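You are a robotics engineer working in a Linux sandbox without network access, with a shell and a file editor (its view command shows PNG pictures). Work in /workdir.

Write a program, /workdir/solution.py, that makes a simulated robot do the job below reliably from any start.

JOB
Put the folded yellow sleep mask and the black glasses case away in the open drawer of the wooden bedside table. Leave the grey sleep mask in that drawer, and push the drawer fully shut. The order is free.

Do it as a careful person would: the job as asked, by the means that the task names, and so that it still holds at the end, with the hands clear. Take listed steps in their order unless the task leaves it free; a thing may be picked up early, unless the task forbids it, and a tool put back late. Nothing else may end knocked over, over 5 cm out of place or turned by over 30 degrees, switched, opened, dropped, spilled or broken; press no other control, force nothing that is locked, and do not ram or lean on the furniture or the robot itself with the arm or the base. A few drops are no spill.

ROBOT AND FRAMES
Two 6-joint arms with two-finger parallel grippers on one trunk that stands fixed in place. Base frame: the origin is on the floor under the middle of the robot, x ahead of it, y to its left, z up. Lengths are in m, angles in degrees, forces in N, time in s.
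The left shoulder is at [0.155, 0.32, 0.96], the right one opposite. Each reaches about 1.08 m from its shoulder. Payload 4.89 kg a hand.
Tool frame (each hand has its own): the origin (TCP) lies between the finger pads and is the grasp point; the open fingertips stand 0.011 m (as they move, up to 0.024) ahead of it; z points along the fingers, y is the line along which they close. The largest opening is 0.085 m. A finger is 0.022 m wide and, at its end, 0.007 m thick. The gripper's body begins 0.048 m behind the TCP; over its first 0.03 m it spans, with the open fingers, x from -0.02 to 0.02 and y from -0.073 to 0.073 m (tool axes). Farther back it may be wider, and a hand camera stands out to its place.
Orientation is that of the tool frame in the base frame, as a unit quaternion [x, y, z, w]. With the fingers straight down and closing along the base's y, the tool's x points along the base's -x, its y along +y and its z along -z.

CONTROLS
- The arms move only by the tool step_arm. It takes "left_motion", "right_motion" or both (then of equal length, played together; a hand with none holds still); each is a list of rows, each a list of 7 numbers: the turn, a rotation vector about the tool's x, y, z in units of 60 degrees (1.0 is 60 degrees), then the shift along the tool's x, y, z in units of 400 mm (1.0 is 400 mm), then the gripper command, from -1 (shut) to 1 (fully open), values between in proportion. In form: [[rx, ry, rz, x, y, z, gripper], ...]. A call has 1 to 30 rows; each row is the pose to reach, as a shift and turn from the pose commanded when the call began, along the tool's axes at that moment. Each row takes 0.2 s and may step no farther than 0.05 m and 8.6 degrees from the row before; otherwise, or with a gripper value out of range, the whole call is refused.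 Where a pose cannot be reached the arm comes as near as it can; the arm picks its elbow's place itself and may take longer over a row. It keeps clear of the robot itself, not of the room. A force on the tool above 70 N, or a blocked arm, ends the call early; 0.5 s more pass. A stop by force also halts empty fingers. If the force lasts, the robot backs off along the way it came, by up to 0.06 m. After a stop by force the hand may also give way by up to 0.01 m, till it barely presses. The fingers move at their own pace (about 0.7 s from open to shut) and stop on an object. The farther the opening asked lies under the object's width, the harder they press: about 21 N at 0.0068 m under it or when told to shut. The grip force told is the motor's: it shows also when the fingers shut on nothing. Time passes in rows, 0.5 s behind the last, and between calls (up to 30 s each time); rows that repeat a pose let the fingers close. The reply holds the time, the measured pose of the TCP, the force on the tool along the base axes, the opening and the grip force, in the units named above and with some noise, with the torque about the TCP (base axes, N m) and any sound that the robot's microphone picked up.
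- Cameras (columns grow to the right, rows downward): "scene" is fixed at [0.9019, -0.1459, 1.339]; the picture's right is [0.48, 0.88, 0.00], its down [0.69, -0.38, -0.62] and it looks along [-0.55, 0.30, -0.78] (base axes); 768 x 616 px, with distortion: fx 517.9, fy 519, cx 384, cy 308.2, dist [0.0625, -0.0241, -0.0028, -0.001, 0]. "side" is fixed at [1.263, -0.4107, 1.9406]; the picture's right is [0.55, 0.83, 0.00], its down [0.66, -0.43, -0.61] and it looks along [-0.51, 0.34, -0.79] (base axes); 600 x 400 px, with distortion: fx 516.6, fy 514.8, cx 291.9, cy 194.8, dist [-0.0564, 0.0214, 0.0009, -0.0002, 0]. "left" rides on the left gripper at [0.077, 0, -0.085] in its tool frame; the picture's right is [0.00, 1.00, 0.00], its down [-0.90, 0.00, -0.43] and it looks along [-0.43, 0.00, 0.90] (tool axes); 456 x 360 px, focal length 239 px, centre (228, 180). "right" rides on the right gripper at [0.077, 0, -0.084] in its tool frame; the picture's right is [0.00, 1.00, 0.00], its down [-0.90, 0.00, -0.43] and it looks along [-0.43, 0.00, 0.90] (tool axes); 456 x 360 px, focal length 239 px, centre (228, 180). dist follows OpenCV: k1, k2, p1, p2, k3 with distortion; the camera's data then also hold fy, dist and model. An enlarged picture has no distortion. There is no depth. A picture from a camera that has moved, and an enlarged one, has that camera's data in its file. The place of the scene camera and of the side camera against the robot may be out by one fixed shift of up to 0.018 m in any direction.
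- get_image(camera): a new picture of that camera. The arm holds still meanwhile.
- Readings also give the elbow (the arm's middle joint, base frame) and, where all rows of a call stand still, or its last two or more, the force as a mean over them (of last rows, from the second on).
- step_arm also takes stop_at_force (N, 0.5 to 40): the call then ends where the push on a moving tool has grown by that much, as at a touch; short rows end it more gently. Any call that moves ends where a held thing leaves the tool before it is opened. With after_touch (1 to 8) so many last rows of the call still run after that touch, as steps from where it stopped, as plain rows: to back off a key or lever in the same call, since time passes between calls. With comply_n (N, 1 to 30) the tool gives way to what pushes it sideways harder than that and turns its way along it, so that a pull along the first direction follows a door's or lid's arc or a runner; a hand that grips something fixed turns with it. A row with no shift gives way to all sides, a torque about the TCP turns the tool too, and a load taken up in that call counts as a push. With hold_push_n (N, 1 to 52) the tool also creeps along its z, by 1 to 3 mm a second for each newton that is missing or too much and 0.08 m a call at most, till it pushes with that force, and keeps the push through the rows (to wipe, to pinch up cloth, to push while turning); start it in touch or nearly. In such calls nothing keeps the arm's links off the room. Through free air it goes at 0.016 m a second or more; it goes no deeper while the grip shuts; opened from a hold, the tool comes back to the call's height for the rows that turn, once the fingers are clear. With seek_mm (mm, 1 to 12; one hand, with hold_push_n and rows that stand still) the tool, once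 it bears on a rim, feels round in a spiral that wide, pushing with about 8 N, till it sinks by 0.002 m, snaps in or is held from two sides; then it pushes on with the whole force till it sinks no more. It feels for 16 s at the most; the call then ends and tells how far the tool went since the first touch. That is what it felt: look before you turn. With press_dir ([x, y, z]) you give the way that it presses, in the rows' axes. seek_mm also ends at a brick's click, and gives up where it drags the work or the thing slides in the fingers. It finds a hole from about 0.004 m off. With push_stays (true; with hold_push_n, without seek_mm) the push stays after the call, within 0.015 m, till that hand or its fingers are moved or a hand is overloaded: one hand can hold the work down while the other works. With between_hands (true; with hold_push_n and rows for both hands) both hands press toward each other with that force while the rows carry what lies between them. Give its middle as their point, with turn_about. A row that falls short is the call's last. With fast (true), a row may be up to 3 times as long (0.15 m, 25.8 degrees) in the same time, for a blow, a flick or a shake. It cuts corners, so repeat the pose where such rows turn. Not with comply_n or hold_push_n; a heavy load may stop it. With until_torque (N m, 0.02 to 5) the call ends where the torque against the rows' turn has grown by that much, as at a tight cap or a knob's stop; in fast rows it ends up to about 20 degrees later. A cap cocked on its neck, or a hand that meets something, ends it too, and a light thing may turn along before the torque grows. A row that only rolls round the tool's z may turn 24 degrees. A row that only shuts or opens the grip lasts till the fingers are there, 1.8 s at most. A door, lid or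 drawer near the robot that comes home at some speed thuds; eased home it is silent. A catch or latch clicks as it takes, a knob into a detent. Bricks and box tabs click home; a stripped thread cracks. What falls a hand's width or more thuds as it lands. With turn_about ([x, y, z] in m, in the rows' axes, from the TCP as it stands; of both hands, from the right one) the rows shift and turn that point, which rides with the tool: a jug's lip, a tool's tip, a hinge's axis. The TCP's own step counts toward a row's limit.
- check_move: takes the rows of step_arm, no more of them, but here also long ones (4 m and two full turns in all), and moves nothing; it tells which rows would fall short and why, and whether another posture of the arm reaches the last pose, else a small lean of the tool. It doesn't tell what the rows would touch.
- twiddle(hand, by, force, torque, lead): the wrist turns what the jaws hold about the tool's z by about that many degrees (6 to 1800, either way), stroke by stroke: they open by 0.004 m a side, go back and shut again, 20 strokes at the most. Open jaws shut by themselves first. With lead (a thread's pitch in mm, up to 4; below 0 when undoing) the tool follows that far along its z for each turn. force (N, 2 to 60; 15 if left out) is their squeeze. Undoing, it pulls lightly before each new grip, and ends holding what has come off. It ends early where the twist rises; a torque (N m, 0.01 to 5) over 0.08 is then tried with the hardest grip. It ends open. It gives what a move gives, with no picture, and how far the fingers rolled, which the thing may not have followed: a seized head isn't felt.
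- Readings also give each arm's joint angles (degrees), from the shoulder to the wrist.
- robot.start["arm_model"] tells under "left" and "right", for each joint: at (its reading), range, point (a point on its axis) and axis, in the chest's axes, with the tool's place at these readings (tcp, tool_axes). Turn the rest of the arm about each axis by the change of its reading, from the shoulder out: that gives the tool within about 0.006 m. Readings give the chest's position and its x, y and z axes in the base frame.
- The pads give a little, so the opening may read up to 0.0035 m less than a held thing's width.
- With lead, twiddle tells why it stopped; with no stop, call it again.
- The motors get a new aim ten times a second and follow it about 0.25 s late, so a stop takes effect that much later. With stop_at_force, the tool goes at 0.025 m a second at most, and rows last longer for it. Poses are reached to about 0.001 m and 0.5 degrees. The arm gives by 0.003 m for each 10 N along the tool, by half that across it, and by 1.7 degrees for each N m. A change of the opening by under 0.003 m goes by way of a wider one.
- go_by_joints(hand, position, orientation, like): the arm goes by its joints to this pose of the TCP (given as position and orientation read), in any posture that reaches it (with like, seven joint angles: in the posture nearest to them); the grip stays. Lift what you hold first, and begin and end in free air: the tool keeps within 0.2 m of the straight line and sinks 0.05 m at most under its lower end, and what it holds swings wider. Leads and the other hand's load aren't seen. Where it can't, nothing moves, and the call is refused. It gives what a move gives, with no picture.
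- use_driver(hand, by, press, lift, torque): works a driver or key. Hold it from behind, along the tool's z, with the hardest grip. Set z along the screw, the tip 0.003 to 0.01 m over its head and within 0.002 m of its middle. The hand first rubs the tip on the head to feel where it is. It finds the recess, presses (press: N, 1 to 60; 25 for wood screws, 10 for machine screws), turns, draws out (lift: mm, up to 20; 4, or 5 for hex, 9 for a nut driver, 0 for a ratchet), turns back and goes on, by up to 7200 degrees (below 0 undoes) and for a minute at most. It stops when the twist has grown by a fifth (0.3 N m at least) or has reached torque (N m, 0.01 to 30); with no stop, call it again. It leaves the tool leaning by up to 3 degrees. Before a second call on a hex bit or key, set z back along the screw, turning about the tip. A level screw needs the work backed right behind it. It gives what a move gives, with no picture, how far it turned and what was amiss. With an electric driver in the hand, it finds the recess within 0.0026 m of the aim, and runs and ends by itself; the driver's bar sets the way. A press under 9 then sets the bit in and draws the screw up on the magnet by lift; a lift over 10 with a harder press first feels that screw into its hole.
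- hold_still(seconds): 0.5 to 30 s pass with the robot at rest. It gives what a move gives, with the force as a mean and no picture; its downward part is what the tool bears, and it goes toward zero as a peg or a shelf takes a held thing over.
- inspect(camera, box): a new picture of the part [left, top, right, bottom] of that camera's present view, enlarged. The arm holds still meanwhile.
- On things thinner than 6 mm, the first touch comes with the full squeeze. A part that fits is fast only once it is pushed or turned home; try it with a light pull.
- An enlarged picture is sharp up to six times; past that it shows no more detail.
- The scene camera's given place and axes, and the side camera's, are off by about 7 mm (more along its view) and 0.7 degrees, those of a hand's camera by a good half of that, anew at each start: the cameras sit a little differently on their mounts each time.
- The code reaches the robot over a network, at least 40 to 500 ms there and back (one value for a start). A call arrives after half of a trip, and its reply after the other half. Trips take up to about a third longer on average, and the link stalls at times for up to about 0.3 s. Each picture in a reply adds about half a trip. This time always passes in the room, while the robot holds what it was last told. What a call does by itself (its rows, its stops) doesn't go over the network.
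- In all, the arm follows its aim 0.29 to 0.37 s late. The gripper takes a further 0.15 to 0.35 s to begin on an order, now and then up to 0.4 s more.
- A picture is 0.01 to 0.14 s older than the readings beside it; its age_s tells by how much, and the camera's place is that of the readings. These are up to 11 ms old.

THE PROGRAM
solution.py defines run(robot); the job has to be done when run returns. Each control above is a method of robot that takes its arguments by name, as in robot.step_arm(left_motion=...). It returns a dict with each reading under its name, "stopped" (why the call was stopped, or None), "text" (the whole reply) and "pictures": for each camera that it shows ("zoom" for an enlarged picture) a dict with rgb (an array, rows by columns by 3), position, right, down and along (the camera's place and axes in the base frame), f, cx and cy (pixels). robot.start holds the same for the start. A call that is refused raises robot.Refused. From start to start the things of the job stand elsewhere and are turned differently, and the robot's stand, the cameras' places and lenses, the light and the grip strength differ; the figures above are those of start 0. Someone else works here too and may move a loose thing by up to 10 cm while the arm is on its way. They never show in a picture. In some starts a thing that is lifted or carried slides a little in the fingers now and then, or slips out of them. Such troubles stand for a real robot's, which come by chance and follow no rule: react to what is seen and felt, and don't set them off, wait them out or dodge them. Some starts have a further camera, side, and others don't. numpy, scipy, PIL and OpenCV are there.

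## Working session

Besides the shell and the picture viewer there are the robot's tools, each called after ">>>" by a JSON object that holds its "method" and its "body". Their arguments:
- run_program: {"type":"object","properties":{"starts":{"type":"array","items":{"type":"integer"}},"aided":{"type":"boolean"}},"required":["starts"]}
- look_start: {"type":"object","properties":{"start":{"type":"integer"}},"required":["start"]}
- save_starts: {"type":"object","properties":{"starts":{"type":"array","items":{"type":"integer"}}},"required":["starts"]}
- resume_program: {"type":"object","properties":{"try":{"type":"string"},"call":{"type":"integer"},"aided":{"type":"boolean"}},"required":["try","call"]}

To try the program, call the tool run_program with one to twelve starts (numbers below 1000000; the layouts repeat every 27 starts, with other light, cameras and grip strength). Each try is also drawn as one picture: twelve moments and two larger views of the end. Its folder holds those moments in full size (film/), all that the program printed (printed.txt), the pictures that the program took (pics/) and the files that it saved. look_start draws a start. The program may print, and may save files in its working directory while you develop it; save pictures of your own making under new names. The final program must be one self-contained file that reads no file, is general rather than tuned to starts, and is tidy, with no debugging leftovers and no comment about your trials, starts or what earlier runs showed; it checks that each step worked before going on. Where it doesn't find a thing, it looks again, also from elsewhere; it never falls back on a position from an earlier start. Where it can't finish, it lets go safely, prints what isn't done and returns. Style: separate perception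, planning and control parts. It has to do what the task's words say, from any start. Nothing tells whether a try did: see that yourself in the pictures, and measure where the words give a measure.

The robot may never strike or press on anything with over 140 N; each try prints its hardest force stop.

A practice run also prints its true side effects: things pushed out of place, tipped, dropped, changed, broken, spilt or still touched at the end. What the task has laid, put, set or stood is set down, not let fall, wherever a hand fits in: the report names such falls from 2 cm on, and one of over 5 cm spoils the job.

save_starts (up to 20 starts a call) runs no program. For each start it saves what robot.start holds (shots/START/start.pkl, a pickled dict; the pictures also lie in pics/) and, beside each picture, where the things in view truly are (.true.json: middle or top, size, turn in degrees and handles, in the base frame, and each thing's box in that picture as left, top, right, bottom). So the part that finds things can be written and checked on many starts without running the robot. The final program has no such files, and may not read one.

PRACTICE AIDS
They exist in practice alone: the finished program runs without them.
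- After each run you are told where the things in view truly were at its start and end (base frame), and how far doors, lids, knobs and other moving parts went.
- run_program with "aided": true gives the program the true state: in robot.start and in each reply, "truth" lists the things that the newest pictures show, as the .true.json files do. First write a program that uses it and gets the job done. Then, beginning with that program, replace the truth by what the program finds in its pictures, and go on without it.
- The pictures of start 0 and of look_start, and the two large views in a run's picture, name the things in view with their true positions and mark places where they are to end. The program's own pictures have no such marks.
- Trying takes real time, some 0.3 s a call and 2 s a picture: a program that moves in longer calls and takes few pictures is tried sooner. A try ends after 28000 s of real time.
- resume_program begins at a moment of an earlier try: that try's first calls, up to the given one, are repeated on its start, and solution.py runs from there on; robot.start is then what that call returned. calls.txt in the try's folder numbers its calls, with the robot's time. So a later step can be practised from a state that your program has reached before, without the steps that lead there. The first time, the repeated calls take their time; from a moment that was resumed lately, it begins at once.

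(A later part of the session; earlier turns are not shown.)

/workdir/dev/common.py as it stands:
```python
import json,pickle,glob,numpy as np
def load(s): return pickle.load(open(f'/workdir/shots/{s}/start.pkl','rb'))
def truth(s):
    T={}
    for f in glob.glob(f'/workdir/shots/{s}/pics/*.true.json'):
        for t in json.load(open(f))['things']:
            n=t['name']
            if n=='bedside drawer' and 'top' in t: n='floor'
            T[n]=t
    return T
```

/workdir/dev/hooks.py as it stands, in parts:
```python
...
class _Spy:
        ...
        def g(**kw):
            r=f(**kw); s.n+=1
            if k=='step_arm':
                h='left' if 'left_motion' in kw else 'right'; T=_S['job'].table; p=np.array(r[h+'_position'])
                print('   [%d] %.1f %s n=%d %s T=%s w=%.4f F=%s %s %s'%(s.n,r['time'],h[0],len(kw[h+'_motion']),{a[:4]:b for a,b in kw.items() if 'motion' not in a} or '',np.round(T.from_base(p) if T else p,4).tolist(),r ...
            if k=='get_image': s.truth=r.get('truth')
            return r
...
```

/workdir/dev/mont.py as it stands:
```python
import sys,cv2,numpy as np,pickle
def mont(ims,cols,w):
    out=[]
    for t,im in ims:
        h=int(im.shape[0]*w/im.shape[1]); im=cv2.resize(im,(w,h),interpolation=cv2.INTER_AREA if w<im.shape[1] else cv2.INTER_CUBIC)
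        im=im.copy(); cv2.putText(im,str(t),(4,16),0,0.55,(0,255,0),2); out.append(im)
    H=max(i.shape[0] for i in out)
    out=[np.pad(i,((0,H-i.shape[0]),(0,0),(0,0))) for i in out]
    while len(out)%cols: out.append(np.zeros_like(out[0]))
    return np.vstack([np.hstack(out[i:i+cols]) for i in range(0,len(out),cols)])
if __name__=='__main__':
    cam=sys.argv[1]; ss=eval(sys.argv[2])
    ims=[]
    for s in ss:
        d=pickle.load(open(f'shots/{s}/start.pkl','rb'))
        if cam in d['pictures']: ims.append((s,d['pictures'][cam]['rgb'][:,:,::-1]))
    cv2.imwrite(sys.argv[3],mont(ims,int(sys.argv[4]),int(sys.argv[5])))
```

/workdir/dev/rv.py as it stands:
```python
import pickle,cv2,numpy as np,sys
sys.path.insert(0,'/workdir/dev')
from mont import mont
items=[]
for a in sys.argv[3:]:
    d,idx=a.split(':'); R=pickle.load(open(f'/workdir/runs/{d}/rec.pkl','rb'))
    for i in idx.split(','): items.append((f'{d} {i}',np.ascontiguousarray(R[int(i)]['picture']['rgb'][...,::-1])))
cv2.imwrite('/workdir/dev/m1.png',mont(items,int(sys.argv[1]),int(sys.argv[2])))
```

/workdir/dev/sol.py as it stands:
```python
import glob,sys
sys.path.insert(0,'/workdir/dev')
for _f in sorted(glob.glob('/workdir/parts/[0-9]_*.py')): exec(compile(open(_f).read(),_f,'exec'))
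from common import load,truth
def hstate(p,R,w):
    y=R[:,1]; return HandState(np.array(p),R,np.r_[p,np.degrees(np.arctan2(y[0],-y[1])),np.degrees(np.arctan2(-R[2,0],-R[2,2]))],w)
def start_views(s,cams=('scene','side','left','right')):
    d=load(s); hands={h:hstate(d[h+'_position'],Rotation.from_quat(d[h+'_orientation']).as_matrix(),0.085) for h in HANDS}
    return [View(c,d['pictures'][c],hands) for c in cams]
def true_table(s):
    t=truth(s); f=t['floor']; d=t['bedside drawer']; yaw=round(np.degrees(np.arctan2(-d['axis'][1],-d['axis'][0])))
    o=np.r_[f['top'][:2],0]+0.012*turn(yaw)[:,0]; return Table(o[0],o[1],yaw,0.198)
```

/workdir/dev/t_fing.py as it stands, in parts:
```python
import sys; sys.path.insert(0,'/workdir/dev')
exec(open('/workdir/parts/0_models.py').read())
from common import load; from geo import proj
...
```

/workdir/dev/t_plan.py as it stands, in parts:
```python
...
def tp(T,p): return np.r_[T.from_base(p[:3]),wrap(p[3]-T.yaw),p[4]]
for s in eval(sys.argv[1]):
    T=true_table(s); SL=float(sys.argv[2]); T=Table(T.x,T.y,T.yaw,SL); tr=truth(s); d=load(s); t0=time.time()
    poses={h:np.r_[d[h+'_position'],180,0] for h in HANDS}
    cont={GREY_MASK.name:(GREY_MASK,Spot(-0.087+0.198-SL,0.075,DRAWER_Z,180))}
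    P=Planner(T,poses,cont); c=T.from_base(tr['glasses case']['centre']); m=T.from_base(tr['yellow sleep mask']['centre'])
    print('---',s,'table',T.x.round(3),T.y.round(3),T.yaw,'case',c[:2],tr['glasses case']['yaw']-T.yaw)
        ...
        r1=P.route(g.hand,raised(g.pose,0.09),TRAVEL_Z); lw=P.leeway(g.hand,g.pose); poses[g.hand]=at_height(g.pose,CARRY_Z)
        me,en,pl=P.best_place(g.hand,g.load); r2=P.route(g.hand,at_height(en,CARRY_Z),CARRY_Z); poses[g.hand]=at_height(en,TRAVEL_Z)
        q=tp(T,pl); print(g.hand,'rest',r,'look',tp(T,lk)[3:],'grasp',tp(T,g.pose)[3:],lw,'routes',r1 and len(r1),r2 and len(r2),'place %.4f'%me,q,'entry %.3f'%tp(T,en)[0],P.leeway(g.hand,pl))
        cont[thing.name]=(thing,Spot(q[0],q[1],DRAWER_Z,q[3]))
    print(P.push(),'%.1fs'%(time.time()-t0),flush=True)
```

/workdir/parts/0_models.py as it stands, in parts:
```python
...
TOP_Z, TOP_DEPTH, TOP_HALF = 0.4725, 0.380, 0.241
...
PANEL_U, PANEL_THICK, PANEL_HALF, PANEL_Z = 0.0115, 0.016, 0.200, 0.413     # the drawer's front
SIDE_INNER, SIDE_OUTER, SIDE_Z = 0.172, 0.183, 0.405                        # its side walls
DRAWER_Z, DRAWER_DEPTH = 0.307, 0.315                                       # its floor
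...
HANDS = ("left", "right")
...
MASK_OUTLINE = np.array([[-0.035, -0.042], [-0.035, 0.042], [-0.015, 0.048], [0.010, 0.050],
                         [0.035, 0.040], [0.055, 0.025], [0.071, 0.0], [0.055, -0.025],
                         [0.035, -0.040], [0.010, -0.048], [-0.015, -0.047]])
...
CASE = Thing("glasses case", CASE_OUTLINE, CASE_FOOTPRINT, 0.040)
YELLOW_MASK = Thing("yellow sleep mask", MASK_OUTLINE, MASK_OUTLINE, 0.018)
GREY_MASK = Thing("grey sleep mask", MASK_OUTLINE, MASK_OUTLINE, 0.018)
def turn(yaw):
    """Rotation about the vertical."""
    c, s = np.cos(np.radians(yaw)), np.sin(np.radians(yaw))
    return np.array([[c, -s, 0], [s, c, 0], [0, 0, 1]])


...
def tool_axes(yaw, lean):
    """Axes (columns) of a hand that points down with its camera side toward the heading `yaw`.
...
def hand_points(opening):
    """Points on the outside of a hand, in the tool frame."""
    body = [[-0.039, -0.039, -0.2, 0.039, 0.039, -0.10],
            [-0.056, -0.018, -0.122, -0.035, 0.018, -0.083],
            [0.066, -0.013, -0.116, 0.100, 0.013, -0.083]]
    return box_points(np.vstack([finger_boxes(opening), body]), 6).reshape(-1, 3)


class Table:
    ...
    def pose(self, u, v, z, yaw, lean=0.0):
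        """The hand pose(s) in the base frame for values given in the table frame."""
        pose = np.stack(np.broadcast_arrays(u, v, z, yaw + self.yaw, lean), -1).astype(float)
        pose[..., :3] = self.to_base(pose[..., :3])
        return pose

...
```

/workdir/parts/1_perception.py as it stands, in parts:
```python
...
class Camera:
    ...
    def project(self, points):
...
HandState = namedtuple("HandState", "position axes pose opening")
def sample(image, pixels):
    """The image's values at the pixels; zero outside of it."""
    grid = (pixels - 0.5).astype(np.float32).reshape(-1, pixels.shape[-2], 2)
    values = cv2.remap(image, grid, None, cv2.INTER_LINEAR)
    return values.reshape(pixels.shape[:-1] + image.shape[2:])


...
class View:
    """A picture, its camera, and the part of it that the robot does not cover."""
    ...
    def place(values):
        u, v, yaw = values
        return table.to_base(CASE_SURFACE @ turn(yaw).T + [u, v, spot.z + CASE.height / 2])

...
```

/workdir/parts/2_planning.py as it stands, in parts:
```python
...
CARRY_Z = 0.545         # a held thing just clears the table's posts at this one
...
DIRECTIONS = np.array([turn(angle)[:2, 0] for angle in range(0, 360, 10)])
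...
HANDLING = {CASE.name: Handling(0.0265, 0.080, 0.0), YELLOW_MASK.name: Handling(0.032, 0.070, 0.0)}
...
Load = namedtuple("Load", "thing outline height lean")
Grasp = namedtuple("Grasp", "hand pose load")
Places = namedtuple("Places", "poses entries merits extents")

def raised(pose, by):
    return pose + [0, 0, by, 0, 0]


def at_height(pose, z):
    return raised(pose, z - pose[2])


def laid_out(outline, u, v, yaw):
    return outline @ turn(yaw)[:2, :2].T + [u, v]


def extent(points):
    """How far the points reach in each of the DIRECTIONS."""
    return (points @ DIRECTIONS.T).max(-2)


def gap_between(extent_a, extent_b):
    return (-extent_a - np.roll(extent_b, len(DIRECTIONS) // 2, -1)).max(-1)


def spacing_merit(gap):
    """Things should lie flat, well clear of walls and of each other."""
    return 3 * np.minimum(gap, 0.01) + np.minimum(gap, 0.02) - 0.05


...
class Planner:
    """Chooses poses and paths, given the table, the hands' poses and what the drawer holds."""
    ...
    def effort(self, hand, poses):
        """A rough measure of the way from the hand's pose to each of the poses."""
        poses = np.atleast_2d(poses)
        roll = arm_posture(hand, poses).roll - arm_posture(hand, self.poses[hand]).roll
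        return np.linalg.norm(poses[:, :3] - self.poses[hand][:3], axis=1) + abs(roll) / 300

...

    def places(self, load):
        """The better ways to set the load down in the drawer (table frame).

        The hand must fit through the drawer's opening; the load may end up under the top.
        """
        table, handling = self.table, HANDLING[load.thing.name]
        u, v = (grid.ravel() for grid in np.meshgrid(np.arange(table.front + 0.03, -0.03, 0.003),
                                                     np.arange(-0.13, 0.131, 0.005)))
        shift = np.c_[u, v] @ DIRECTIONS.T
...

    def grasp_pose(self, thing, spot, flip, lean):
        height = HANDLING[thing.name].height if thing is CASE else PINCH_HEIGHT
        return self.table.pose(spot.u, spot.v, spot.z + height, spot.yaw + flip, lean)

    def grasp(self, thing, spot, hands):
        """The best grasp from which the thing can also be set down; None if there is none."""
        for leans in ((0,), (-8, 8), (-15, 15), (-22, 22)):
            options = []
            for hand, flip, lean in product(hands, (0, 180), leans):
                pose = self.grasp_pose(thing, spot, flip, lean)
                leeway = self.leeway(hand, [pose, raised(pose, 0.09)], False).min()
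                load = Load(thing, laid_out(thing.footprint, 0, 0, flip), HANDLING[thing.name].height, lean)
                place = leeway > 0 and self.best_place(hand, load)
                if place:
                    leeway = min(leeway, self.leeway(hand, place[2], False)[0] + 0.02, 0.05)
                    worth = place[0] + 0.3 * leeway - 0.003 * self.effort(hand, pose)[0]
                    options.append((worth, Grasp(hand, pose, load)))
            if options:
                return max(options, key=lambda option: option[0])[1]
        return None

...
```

```bash
cd /workdir && python3 - <<'E'
s=open('parts/2_planning.py').read()
a=s.index('    def places(self, load):'); b=s.index('    def grasp_pose(')
s=s[:a]+'''    def places(self, load, count):
        """A choice of ways to lower the load straight into the drawer, mostly of the roomier ones."""
        table, z = self.table, DRAWER_Z + load.height
        u, v = (grid.ravel() for grid in np.meshgrid(np.arange(table.front + 0.03, -0.03, 0.004),
                                                     np.arange(-0.13, 0.131, 0.005)))
        shift = np.c_[u, v] @ DIRECTIONS.T
        others = [extent(laid_out(thing.footprint, spot.u, spot.v, spot.yaw))
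                  for thing, spot in self.contents.values()]
        found = []
        for yaw in range(0, 360, 6):
            hand = hand_points(HANDLING[load.thing.name].release) @ tool_axes(yaw, load.lean).T
            thing = laid_out(load.outline, 0, 0, yaw)
            fingers, sunk, under_top = (np.vstack([thing, hand[hand[:, 2] < level - z, :2]])
                                        for level in (z, PANEL_Z + 0.005, TOP_Z + 0.005))
            room = np.min([u + sunk[:, 0].min() - table.front, -u - under_top[:, 0].max(),
                           SIDE_INNER + v + sunk[:, 1].min(), SIDE_INNER - v - sunk[:, 1].max()], 0)
            reach = shift + extent(fingers)
            gaps = np.array([room] + [gap_between(reach, other) for other in others])
            fits = gaps.min(0) > 0.003
            found.append((table.pose(u[fits], v[fits], z, yaw, load.lean),
                          spacing_merit(gaps).sum(0)[fits], reach[fits]))
        poses, merits, extents = map(np.concatenate, zip(*found))
        ranks = np.unique((np.linspace(0, 1, count, endpoint=False) ** 3 * len(poses)).astype(int))
        chosen = np.argsort(-merits)[ranks[:len(poses)]]
        return Places(poses[chosen], merits[chosen], extents[chosen])

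    def best_place(self, hand, load):
        """(merit, pose) for setting the load down in the drawer; None if it can't be done."""
        poses, merits, extents = self.places(load, 2000)
        if not len(poses):
            return None
        if load.thing is CASE and YELLOW_MASK.name not in self.contents:
            mask = Load(YELLOW_MASK, MASK_OUTLINE, HANDLING[YELLOW_MASK.name].height, 0)
            later = self.places(mask, 500)
            merits = merits + [(later.merits + spacing_merit(gap_between(one, later.extents))
                                ).max(initial=-1) for one in extents]
        leeway = np.minimum(self.leeway(hand, poses, False),
                            self.leeway(hand, raised(poses, CARRY_Z - poses[0, 2]), False))
        merits = np.where(leeway > 0.005, merits + 0.2 * np.minimum(leeway, 0.03), -np.inf)
        best = merits.argmax()
        return (merits[best], poses[best]) if np.isfinite(merits[best]) else None

'''+s[b:]
s=s.replace('Places = namedtuple("Places", "poses entries merits extents")','Places = namedtuple("Places", "poses merits extents")')
s=s.replace('''                    leeway = min(leeway, self.leeway(hand, place[2], False)[0] + 0.02, 0.05)
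                    worth = place[0] + 0.3 * leeway - 0.003 * self.effort(hand, pose)[0]
''','''                    worth = place[0] + 0.3 * min(leeway, 0.05) - 0.003 * self.effort(hand, pose)[0]
''')
s=s.replace("return 3 * np.minimum(gap, 0.01) + np.minimum(gap, 0.02) - 0.05","return np.interp(gap, [-0.1, 0.01, 0.02, 0.035], [-0.5, -0.013, -0.003, 0])")
open('parts/2_planning.py','w').write(s)
s=open('dev/t_plan.py').read()
s=s.replace("me,en,pl=P.best_place(g.hand,g.load);","me,pl=P.best_place(g.hand,g.load); en=pl;").replace("'entry %.3f'%tp(T,en)[0],","")
open('dev/t_plan.py','w').write(s)
E
python3 dev/t_plan.py "[0,2,4,6,12,15,21]" 0.255;  python3 dev/t_plan.py "[0]" 0.24; python3 dev/t_plan.py "[0]" 0.265
```

```text
--- 0 table 0.484 0.337 45 case [0.233 0.182] -168.0
left rest [  0.533  -0.503   0.88  170.      0.   ] look [-180.  -24.] grasp [-168.    0.] [0.07] routes 3 3 place -0.0782 [ -0.149  -0.095   0.334 126.      0.   ] [0.032]
left rest [  0.533  -0.503   0.88  170.      0.   ] look [-180.  -24.] grasp [-22.   0.] [0.063] routes 3 3 place -0.0087 [  -0.077   -0.03     0.339 -138.       0.   ] [0.03]
('left', -0.12) 2.1s
--- 2 table 0.519 0.302 45 case [0.19  0.051] -182.0
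left rest [  0.533  -0.503   0.88  170.      0.   ] look [-180.  -24.] grasp [178.   0.] [0.07] routes 3 3 place -0.0782 [ -0.149  -0.095   0.334 126.      0.   ] [0.034]
left rest [  0.533  -0.503   0.88  170.      0.   ] look [-180.  -24.] grasp [-22.   0.] [0.054] routes 3 3 place -0.0087 [  -0.077   -0.03     0.339 -138.       0.   ] [0.033]
('left', -0.06) 2.2s
--- 4 table 0.555 0.196 45 case [ 0.075 -0.074] -112.0
left rest [  0.511  -0.584   0.88  160.      0.   ] look [-180.  -24.] grasp [-112.    0.] [0.07] routes 3 3 place -0.0782 [ -0.149  -0.095   0.334 126.      0.   ] [0.033]
right rest [  0.19    0.777   0.88  250.      0.   ] look [30.    -1.608] grasp [-22.   0.] [0.03] routes 3 3 place -0.0098 [  -0.077   -0.03     0.339 -138.       0.   ] [0.025]
('right', -0.06) 2.9s
--- 6 table 0.682 0.096 0 case [ 0.2   -0.106] -123.0
right rest [  0.511   0.584   0.88  200.      0.   ] look [150.    -22.392] grasp [ 57. -15.] [0.017] routes 3 3 place -0.0854 [ -0.137  -0.095   0.334 -36.    -15.   ] [0.026]
right rest [  0.511   0.584   0.88  200.      0.   ] look [0. 0.] grasp [-22.   0.] [0.015] routes 3 3 place -0.0169 [ -0.069  -0.005   0.339 138.      0.   ] [0.017]
('right', -0.06) 2.1s
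--- 12 table 0.414 0.337 45 case [0.223 0.011] 121.0
left rest [  0.533  -0.503   0.88  170.      0.   ] look [-180.  -24.] grasp [121.   0.] [0.07] routes 3 3 place -0.0788 [ -0.149  -0.095   0.334 126.      0.   ] [0.027]
left rest [  0.533  -0.503   0.88  170.      0.   ] look [-180.  -24.] grasp [-22.   0.] [0.065] routes 3 3 place -0.0103 [  -0.077   -0.03     0.339 -138.       0.   ] [0.022]
('right', -0.12) 1.9s
--- 15 table 0.484 0.196 45 case [0.102 0.032] 31.0
left rest [  0.476  -0.66    0.88  150.      0.   ] look [-180.  -24.] grasp [31.  0.] [0.07] routes 3 3 place -0.0782 [ -0.149  -0.095   0.334 126.      0.   ] [0.034]
left rest [  0.476  -0.66    0.88  150.      0.   ] look [-180.  -24.] grasp [-22.   0.] [0.035] routes 3 3 place -0.0087 [  -0.077   -0.03     0.339 -138.       0.   ] [0.035]
('left', -0.12) 2.9s
--- 21 table 0.781 -0.504 0 case [0.168 0.022] 49.0
right rest [  0.224  -0.031   0.88  110.      0.   ] look [-180.  -24.] grasp [49.  0.] [0.002] routes 3 3 place -0.0782 [ -0.149  -0.095   0.334 126.      0.   ] [0.033]
right rest [  0.224  -0.031   0.88  110.      0.   ] look [-180.  -24.] grasp [-22.   0.] [0.061] routes 3 3 place -0.0087 [  -0.077   -0.03     0.339 -138.       0.   ] [0.031]
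('right', -0.06) 1.8s
--- 0 table 0.484 0.337 45 case [0.233 0.182] -168.0
left rest [  0.533  -0.503   0.88  170.      0.   ] look [-180.  -24.] grasp [-168.    0.] [0.07] routes 3 3 place -0.1276 [ -0.09   -0.03    0.334 162.      0.   ] [0.028]
left rest [  0.533  -0.503   0.88  170.      0.   ] look [-180.  -24.] grasp [158.   0.] [0.063] routes 3 3 place -0.0512 [  -0.146   -0.11     0.339 -132.       0.   ] [0.034]
('left', -0.12) 1.7s
--- 0 table 0.484 0.337 45 case [0.233 0.182] -168.0
left rest [  0.533  -0.503   0.88  170.      0.   ] look [-180.  -24.] grasp [-168.    0.] [0.07] routes 3 3 place -0.0566 [ -0.071  -0.055   0.334 132.      0.   ] [0.031]
left rest [  0.533  -0.503   0.88  170.      0.   ] look [-180.  -24.] grasp [158.   0.] [0.063] routes 3 3 place -0.0097 [  -0.167   -0.095    0.339 -138.       0.   ] [0.033]
('left', -0.12) 2.0s
```

```bash
cd /workdir && python3 - <<'E'
def sub(f,a,b,n=1):
    s=open(f).read(); assert s.count(a)>=1,(f,a); open(f,'w').write(s.replace(a,b) if n==0 else s.replace(a,b,n))
M,P,L,C=['parts/'+x for x in('0_models.py','1_perception.py','2_planning.py','3_control.py')]
sub(L,'''            mask = Load(YELLOW_MASK, MASK_OUTLINE, HANDLING[YELLOW_MASK.name].height, 0)
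            later = self.places(mask, 500)
            merits = merits + [(later.merits + spacing_merit(gap_between(one, later.extents))
                                ).max(initial=-1) for one in extents]
''','''            later = Places(*map(np.concatenate, zip(*(
                self.places(as_load(YELLOW_MASK, flip, 0), 400) for flip in (0, 180)))))
            merits = merits + [(later.merits + spacing_merit(gap_between(one, later.extents))
                                ).max(initial=-1) for one in extents]
''')
sub(L,"load = Load(thing, laid_out(thing.footprint, 0, 0, flip), HANDLING[thing.name].height, lean)","load = as_load(thing, flip, lean)")
sub(L,'''def extent(points):''','''def as_load(thing, flip, lean):
    """The thing in a hand that took it leaning by `lean` and turned by `flip` against it."""
    return Load(thing, laid_out(thing.footprint, 0, 0, flip), HANDLING[thing.name].height, lean)


def extent(points):''')
sub(L,"spacing_merit(gaps).sum(0)[fits]","(spacing_merit(gaps).sum(0) + spacing_merit(room))[fits]")
s=open('dev/t_plan.py').read()
s=s.replace("        cont[thing.name]=","        shapes+=[laid_out(g.load.outline,q[0],q[1],q[3])]; hp=hand_points(HANDLING[thing.name].release)@tool_axes(q[3],q[4]).T+q[:3]; pts+=[hp[hp[:,2]<PANEL_Z+.005,:2]]\n        cont[thing.name]=")
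s=s.replace("    P=Planner(","    shapes=[laid_out(MASK_OUTLINE,*cont[GREY_MASK.name][1][:2],180),np.array([[0,-.172],[0,.172],[T.front,.172],[T.front,-.172]])]; pts=[]\n    P=Planner(")
s=s.replace("for s in eval","ims=[]\nfor s in eval")
s+='''    im=np.full((300,380,3),255,np.uint8); px=lambda p:np.int32(np.c_[190+p[:,1]*1000,280+p[:,0]*1000])
    for sh in shapes: cv2.polylines(im,[cv2.convexHull(px(sh))],True,(0,0,0))
    for pp,col in zip(pts,((255,0,0),(0,0,255))):
        for x in px(pp): cv2.circle(im,tuple(x),1,col,-1)
    cv2.putText(im,str(s),(0,15),0,.6,(0,100,0)); ims.append(im)
while len(ims)%4: ims.append(ims[0]*0)
cv2.imwrite('dev/m1.png',np.vstack([np.hstack(ims[i:i+4]) for i in range(0,len(ims),4)]))
'''
open('dev/t_plan.py','w').write(s)
E
python3 dev/t_plan.py "[0,4,6,12,15,21]" 0.262
```

```text
--- 0 table 0.484 0.337 45 case [0.233 0.182] -168.0
left rest [  0.533  -0.503   0.88  170.      0.   ] look [-180.  -24.] grasp [-168.    0.] [0.07] routes 3 3 place -0.0637 [ -0.156  -0.09    0.334 126.      0.   ] [0.031]
left rest [  0.533  -0.503   0.88  170.      0.   ] look [-180.  -24.] grasp [-22.   0.] [0.063] routes 3 3 place -0.0096 [  -0.08    -0.03     0.339 -138.       0.   ] [0.03]
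('left', -0.12) 2.7s
--- 4 table 0.555 0.196 45 case [ 0.075 -0.074] -112.0
left rest [  0.511  -0.584   0.88  160.      0.   ] look [-180.  -24.] grasp [-112.    0.] [0.07] routes 3 3 place -0.0637 [ -0.156  -0.09    0.334 126.      0.   ] [0.033]
right rest [  0.19    0.777   0.88  250.      0.   ] look [30.    -1.608] grasp [-22.   0.] [0.03] routes 3 3 place -0.0106 [  -0.08    -0.03     0.339 -138.       0.   ] [0.025]
('right', -0.06) 3.6s
--- 6 table 0.682 0.096 0 case [ 0.2   -0.106] -123.0
right rest [  0.511   0.584   0.88  200.      0.   ] look [150.    -22.392] grasp [ 57. -15.] [0.017] routes 3 3 place -0.0683 [ -0.148  -0.1     0.334 -36.    -15.   ] [0.027]
right rest [  0.511   0.584   0.88  200.      0.   ] look [0. 0.] grasp [-22.   0.] [0.015] routes 3 3 place -0.0095 [ -0.08   -0.01    0.339 138.      0.   ] [0.02]
('right', -0.06) 2.8s
--- 12 table 0.414 0.337 45 case [0.223 0.011] 121.0
left rest [  0.533  -0.503   0.88  170.      0.   ] look [-180.  -24.] grasp [121.   0.] [0.07] routes 3 3 place -0.0644 [ -0.156  -0.09    0.334 126.      0.   ] [0.026]
left rest [  0.533  -0.503   0.88  170.      0.   ] look [-180.  -24.] grasp [-22.   0.] [0.065] routes 3 3 place -0.0112 [  -0.08    -0.03     0.339 -138.       0.   ] [0.022]
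None 2.7s
--- 15 table 0.484 0.196 45 case [0.102 0.032] 31.0
left rest [  0.476  -0.66    0.88  150.      0.   ] look [-180.  -24.] grasp [31.  0.] [0.07] routes 3 3 place -0.0637 [ -0.156  -0.09    0.334 126.      0.   ] [0.034]
left rest [  0.476  -0.66    0.88  150.      0.   ] look [-180.  -24.] grasp [-22.   0.] [0.035] routes 3 3 place -0.0096 [  -0.08    -0.03     0.339 -138.       0.   ] [0.035]
('left', -0.12) 4.0s
--- 21 table 0.781 -0.504 0 case [0.168 0.022] 49.0
right rest [  0.224  -0.031   0.88  110.      0.   ] look [-180.  -24.] grasp [49.  0.] [0.002] routes 3 3 place -0.0637 [ -0.156  -0.09    0.334 126.      0.   ] [0.033]
right rest [  0.224  -0.031   0.88  110.      0.   ] look [-180.  -24.] grasp [-22.   0.] [0.061] routes 3 3 place -0.0096 [  -0.08    -0.03     0.339 -138.       0.   ] [0.031]
('right', -0.06) 2.5s
```

View /workdir/dev/m1.png

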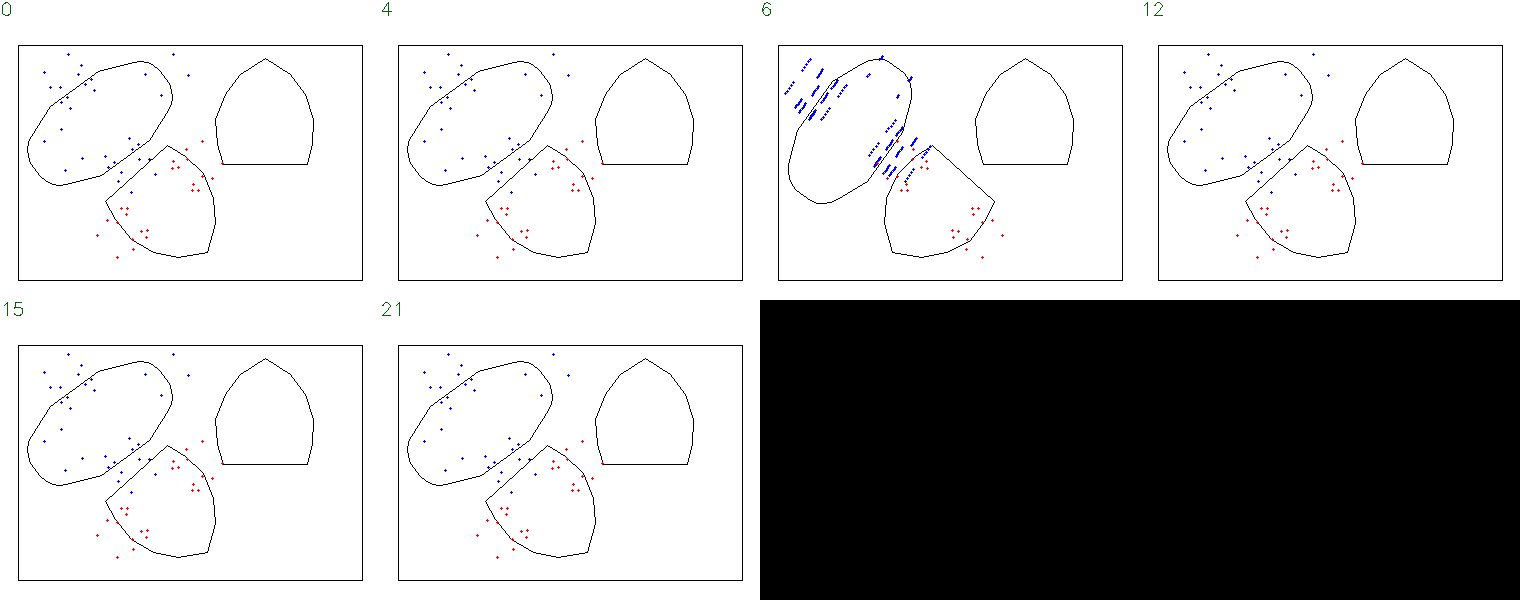

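```bash
cd /workdir && cat > dev/t_push.py <<'E'
from sol import *
np.set_printoptions(precision=3,suppress=True,linewidth=200)
seen=set()
for s in range(27):
    T=true_table(s); key=(round(T.x,2),round(T.y,2),T.yaw)
    if key in seen: continue
    seen.add(key); P=Planner(T,{},{}); print(s,key)
    for hand in HANDS:
        for lean in (0,-12,-20):
            row=[]
            for v in (-0.15,-0.12,-0.06,0.06,0.12,0.15):
                p=T.pose(-0.285,v,0.41,180,lean); row.append(P.leeway(hand,[p,at_height(p,0.50)],False).min())
            print('   ',hand,lean,np.array(row))
E
python3 dev/t_push.py
```

```text
0 (np.float64(0.48), np.float64(0.34), 45)
    left 0 [ 0.055  0.049  0.005 -0.075 -0.075 -0.082]
    left -12 [ 0.055  0.054  0.034 -0.056 -0.084 -0.091]
    left -20 [ 0.054  0.053  0.05  -0.035 -0.078 -0.094]
    right 0 [ 0.055  0.054  0.027 -0.039 -0.072 -0.075]
    right -12 [ 0.057  0.057  0.047 -0.008 -0.038 -0.055]
    right -20 [ 0.055  0.055  0.048 -0.003 -0.031 -0.045]
1 (np.float64(0.48), np.float64(0.27), 45)
    left 0 [ 0.054  0.055  0.014 -0.073 -0.075 -0.075]
    left -12 [ 0.054  0.054  0.042 -0.047 -0.078 -0.079]
    left -20 [ 0.053  0.053  0.052 -0.028 -0.073 -0.08 ]
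    right 0 [ 0.054  0.053  0.02  -0.045 -0.075 -0.075]
    right -12 [ 0.059  0.059  0.057 -0.01  -0.043 -0.059]
    right -20 [ 0.059  0.059  0.058  0.015 -0.019 -0.036]
2 (np.float64(0.52), np.float64(0.3), 45)
    left 0 [ 0.055  0.055  0.042 -0.047 -0.075 -0.075]
    left -12 [ 0.055  0.055  0.053 -0.019 -0.064 -0.083]
    left -20 [ 0.054  0.054  0.053  0.002 -0.042 -0.064]
    right 0 [ 0.055  0.055  0.054 -0.011 -0.044 -0.061]
    right -12 [ 0.057  0.057  0.056  0.017 -0.013 -0.027]
    right -20 [ 0.056  0.056  0.055  0.019 -0.008 -0.022]
4 (np.float64(0.56), np.float64(0.2), 45)
    left 0 [ 0.049  0.051  0.054  0.    -0.043 -0.065]
    left -12 [ 0.049  0.051  0.054  0.028 -0.017 -0.039]
    left -20 [ 0.047  0.05   0.053  0.047  0.002 -0.02 ]
    right 0 [ 0.054  0.054  0.054  0.009 -0.023 -0.039]
    right -12 [ 0.058  0.059  0.059  0.046  0.013 -0.004]
    right -20 [0.058 0.059 0.059 0.058 0.033 0.02 ]
6 (np.float64(0.68), np.float64(0.1), 0)
    left 0 [0.054 0.055 0.055 0.05  0.047 0.045]
    left -12 [0.055 0.057 0.058 0.057 0.056 0.055]
    left -20 [0.055 0.056 0.058 0.06  0.059 0.058]
    right 0 [0.054 0.055 0.054 0.048 0.035 0.028]
    right -12 [0.058 0.058 0.056 0.048 0.041 0.036]
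    right -20 [0.059 0.058 0.056 0.046 0.037 0.032]
9 (np.float64(0.56), np.float64(0.27), 45)
    left 0 [ 0.053  0.054  0.055 -0.009 -0.054 -0.075]
    left -12 [ 0.053  0.054  0.055  0.02  -0.026 -0.048]
    left -20 [ 0.052  0.053  0.054  0.04  -0.005 -0.027]
    right 0 [ 0.055  0.055  0.055  0.017 -0.016 -0.033]
    right -12 [ 0.057  0.057  0.057  0.038  0.013 -0.002]
    right -20 [0.056 0.056 0.056 0.039 0.016 0.002]
12 (np.float64(0.41), np.float64(0.34), 45)
    left 0 [ 0.008 -0.014 -0.058 -0.075 -0.089 -0.114]
    left -12 [ 0.036  0.014 -0.031 -0.079 -0.1   -0.144]
    left -20 [ 0.051  0.032 -0.012 -0.081 -0.103 -0.15 ]
    right 0 [ 0.015 -0.001 -0.033 -0.075 -0.089 -0.089]
    right -12 [ 0.052  0.035  0.002 -0.064 -0.091 -0.091]
    right -20 [ 0.058  0.051  0.025 -0.041 -0.076 -0.093]
15 (np.float64(0.48), np.float64(0.2), 45)
    left 0 [ 0.052  0.053  0.022 -0.062 -0.075 -0.075]
    left -12 [ 0.051  0.053  0.05  -0.036 -0.073 -0.073]
    left -20 [ 0.05   0.051  0.052 -0.019 -0.063 -0.071]
    right 0 [ 0.052  0.045  0.011 -0.052 -0.075 -0.075]
    right -12 [ 0.059  0.059  0.05  -0.016 -0.049 -0.065]
    right -20 [ 0.06   0.06   0.06   0.009 -0.025 -0.041]
21 (np.float64(0.78), np.float64(-0.5), 0)
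    left 0 [-0.283 -0.256 -0.203 -0.099 -0.057 -0.06 ]
    left -12 [-0.301 -0.274 -0.222 -0.12  -0.07  -0.051]
    left -20 [-0.316 -0.289 -0.238 -0.137 -0.088 -0.064]
    right 0 [0.054 0.054 0.053 0.051 0.051 0.051]
    right -12 [0.058 0.058 0.058 0.058 0.058 0.058]
    right -20 [0.058 0.058 0.059 0.06  0.06  0.06 ]
```

```bash
cd /workdir && cat >> dev/sol.py <<'E'
import pickle
def recs(d): return pickle.load(open(f'/workdir/runs/{d}/rec.pkl','rb'))
def rview(r): return View(r['cam'],r['picture'],{h:HandState(*s) for h,s in r['hands'].items()},r['corr'])
def rtruth(r,name): return next((t for t in r['truth'] or [] if t['name']==name),None)
E
cat > dev/t_loop.py <<'E'
from sol import *
ims=[]
for d in ('019_start2','019_start4','019_start5','019_start6'):
    for i,r in enumerate(recs(d)):
        if r['caller']!='look_again' or i>12: continue
        t=rtruth(r,'glasses case'); v=rview(r)
        xs=np.arange(-0.1,0.1,0.0005); ys=np.arange(-0.06,0.06,0.0005)
        p=np.stack(np.meshgrid(xs,ys,[0],indexing='ij'),-1)[:,:,0]@turn(t['yaw']).T+t['centre']
        im=np.uint8(sample(v.rgb,v.camera.project(p)))[...,::-1].copy()
        for y in (-0.0425,-0.032,0.032,0.0425): im[::6,int((y+.06)/.0005)]=(0,255,0)
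        im[200,::4]=(0,255,0); ims.append(im)
cv2.imwrite('dev/m1.png',np.vstack([np.hstack(ims[:6]),np.hstack(ims[6:12])]))
E
python3 dev/t_loop.py
```

```text
(no output)
```

View /workdir/dev/m1.png

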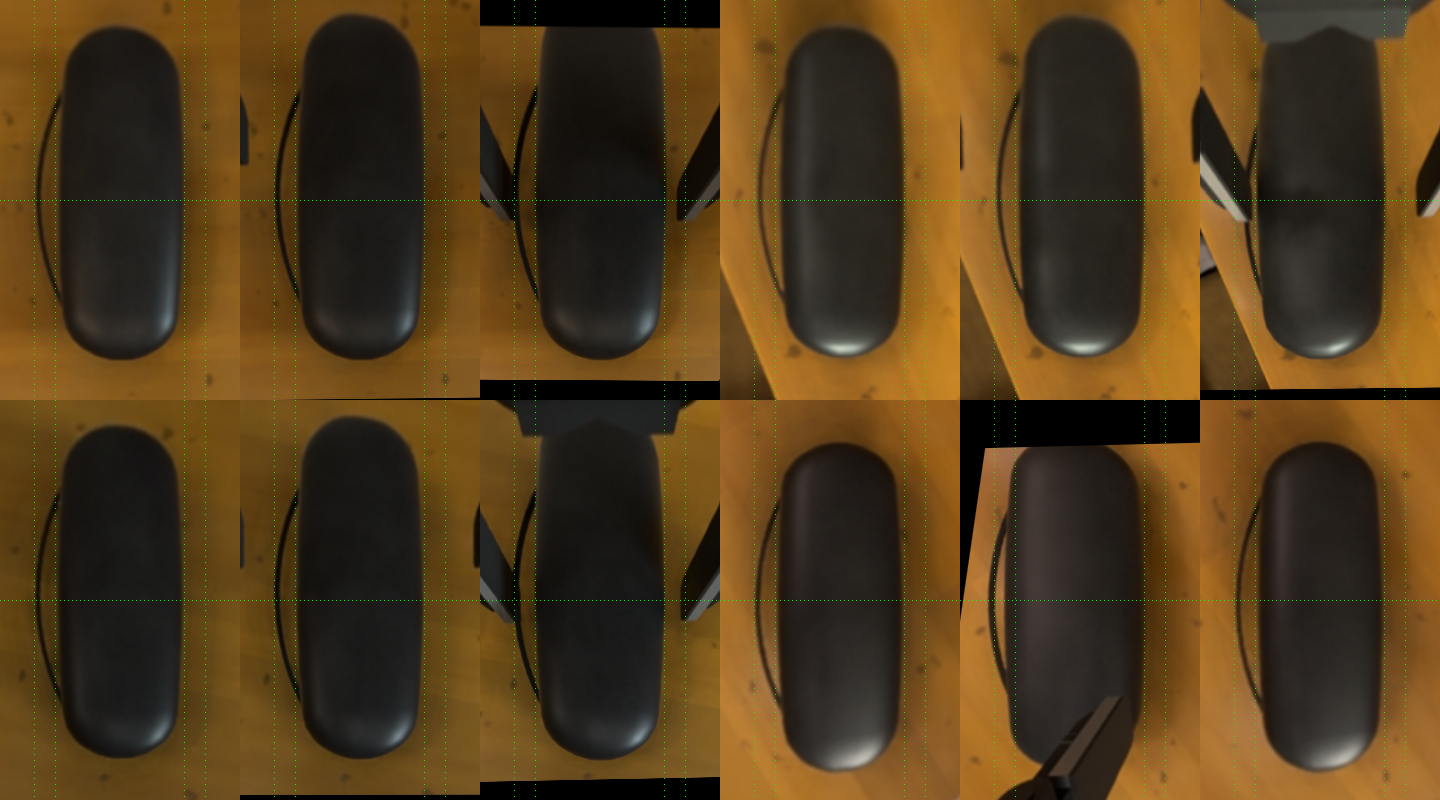

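```bash
cd /workdir && sed -n 45,52p runs/019_start2/calls.txt | cut -c1-900; python3 dev/rv.py 3 600 019_start2:21,28,42,43,44,45
```

```text
45 134.5 s step_arm
46 137.4 s step_arm
47 137.5 s get_image
48 141.8 s step_arm
49 144.8 s step_arm
50 146.5 s step_arm
51 148.5 s step_arm
52 148.6 s get_image
```

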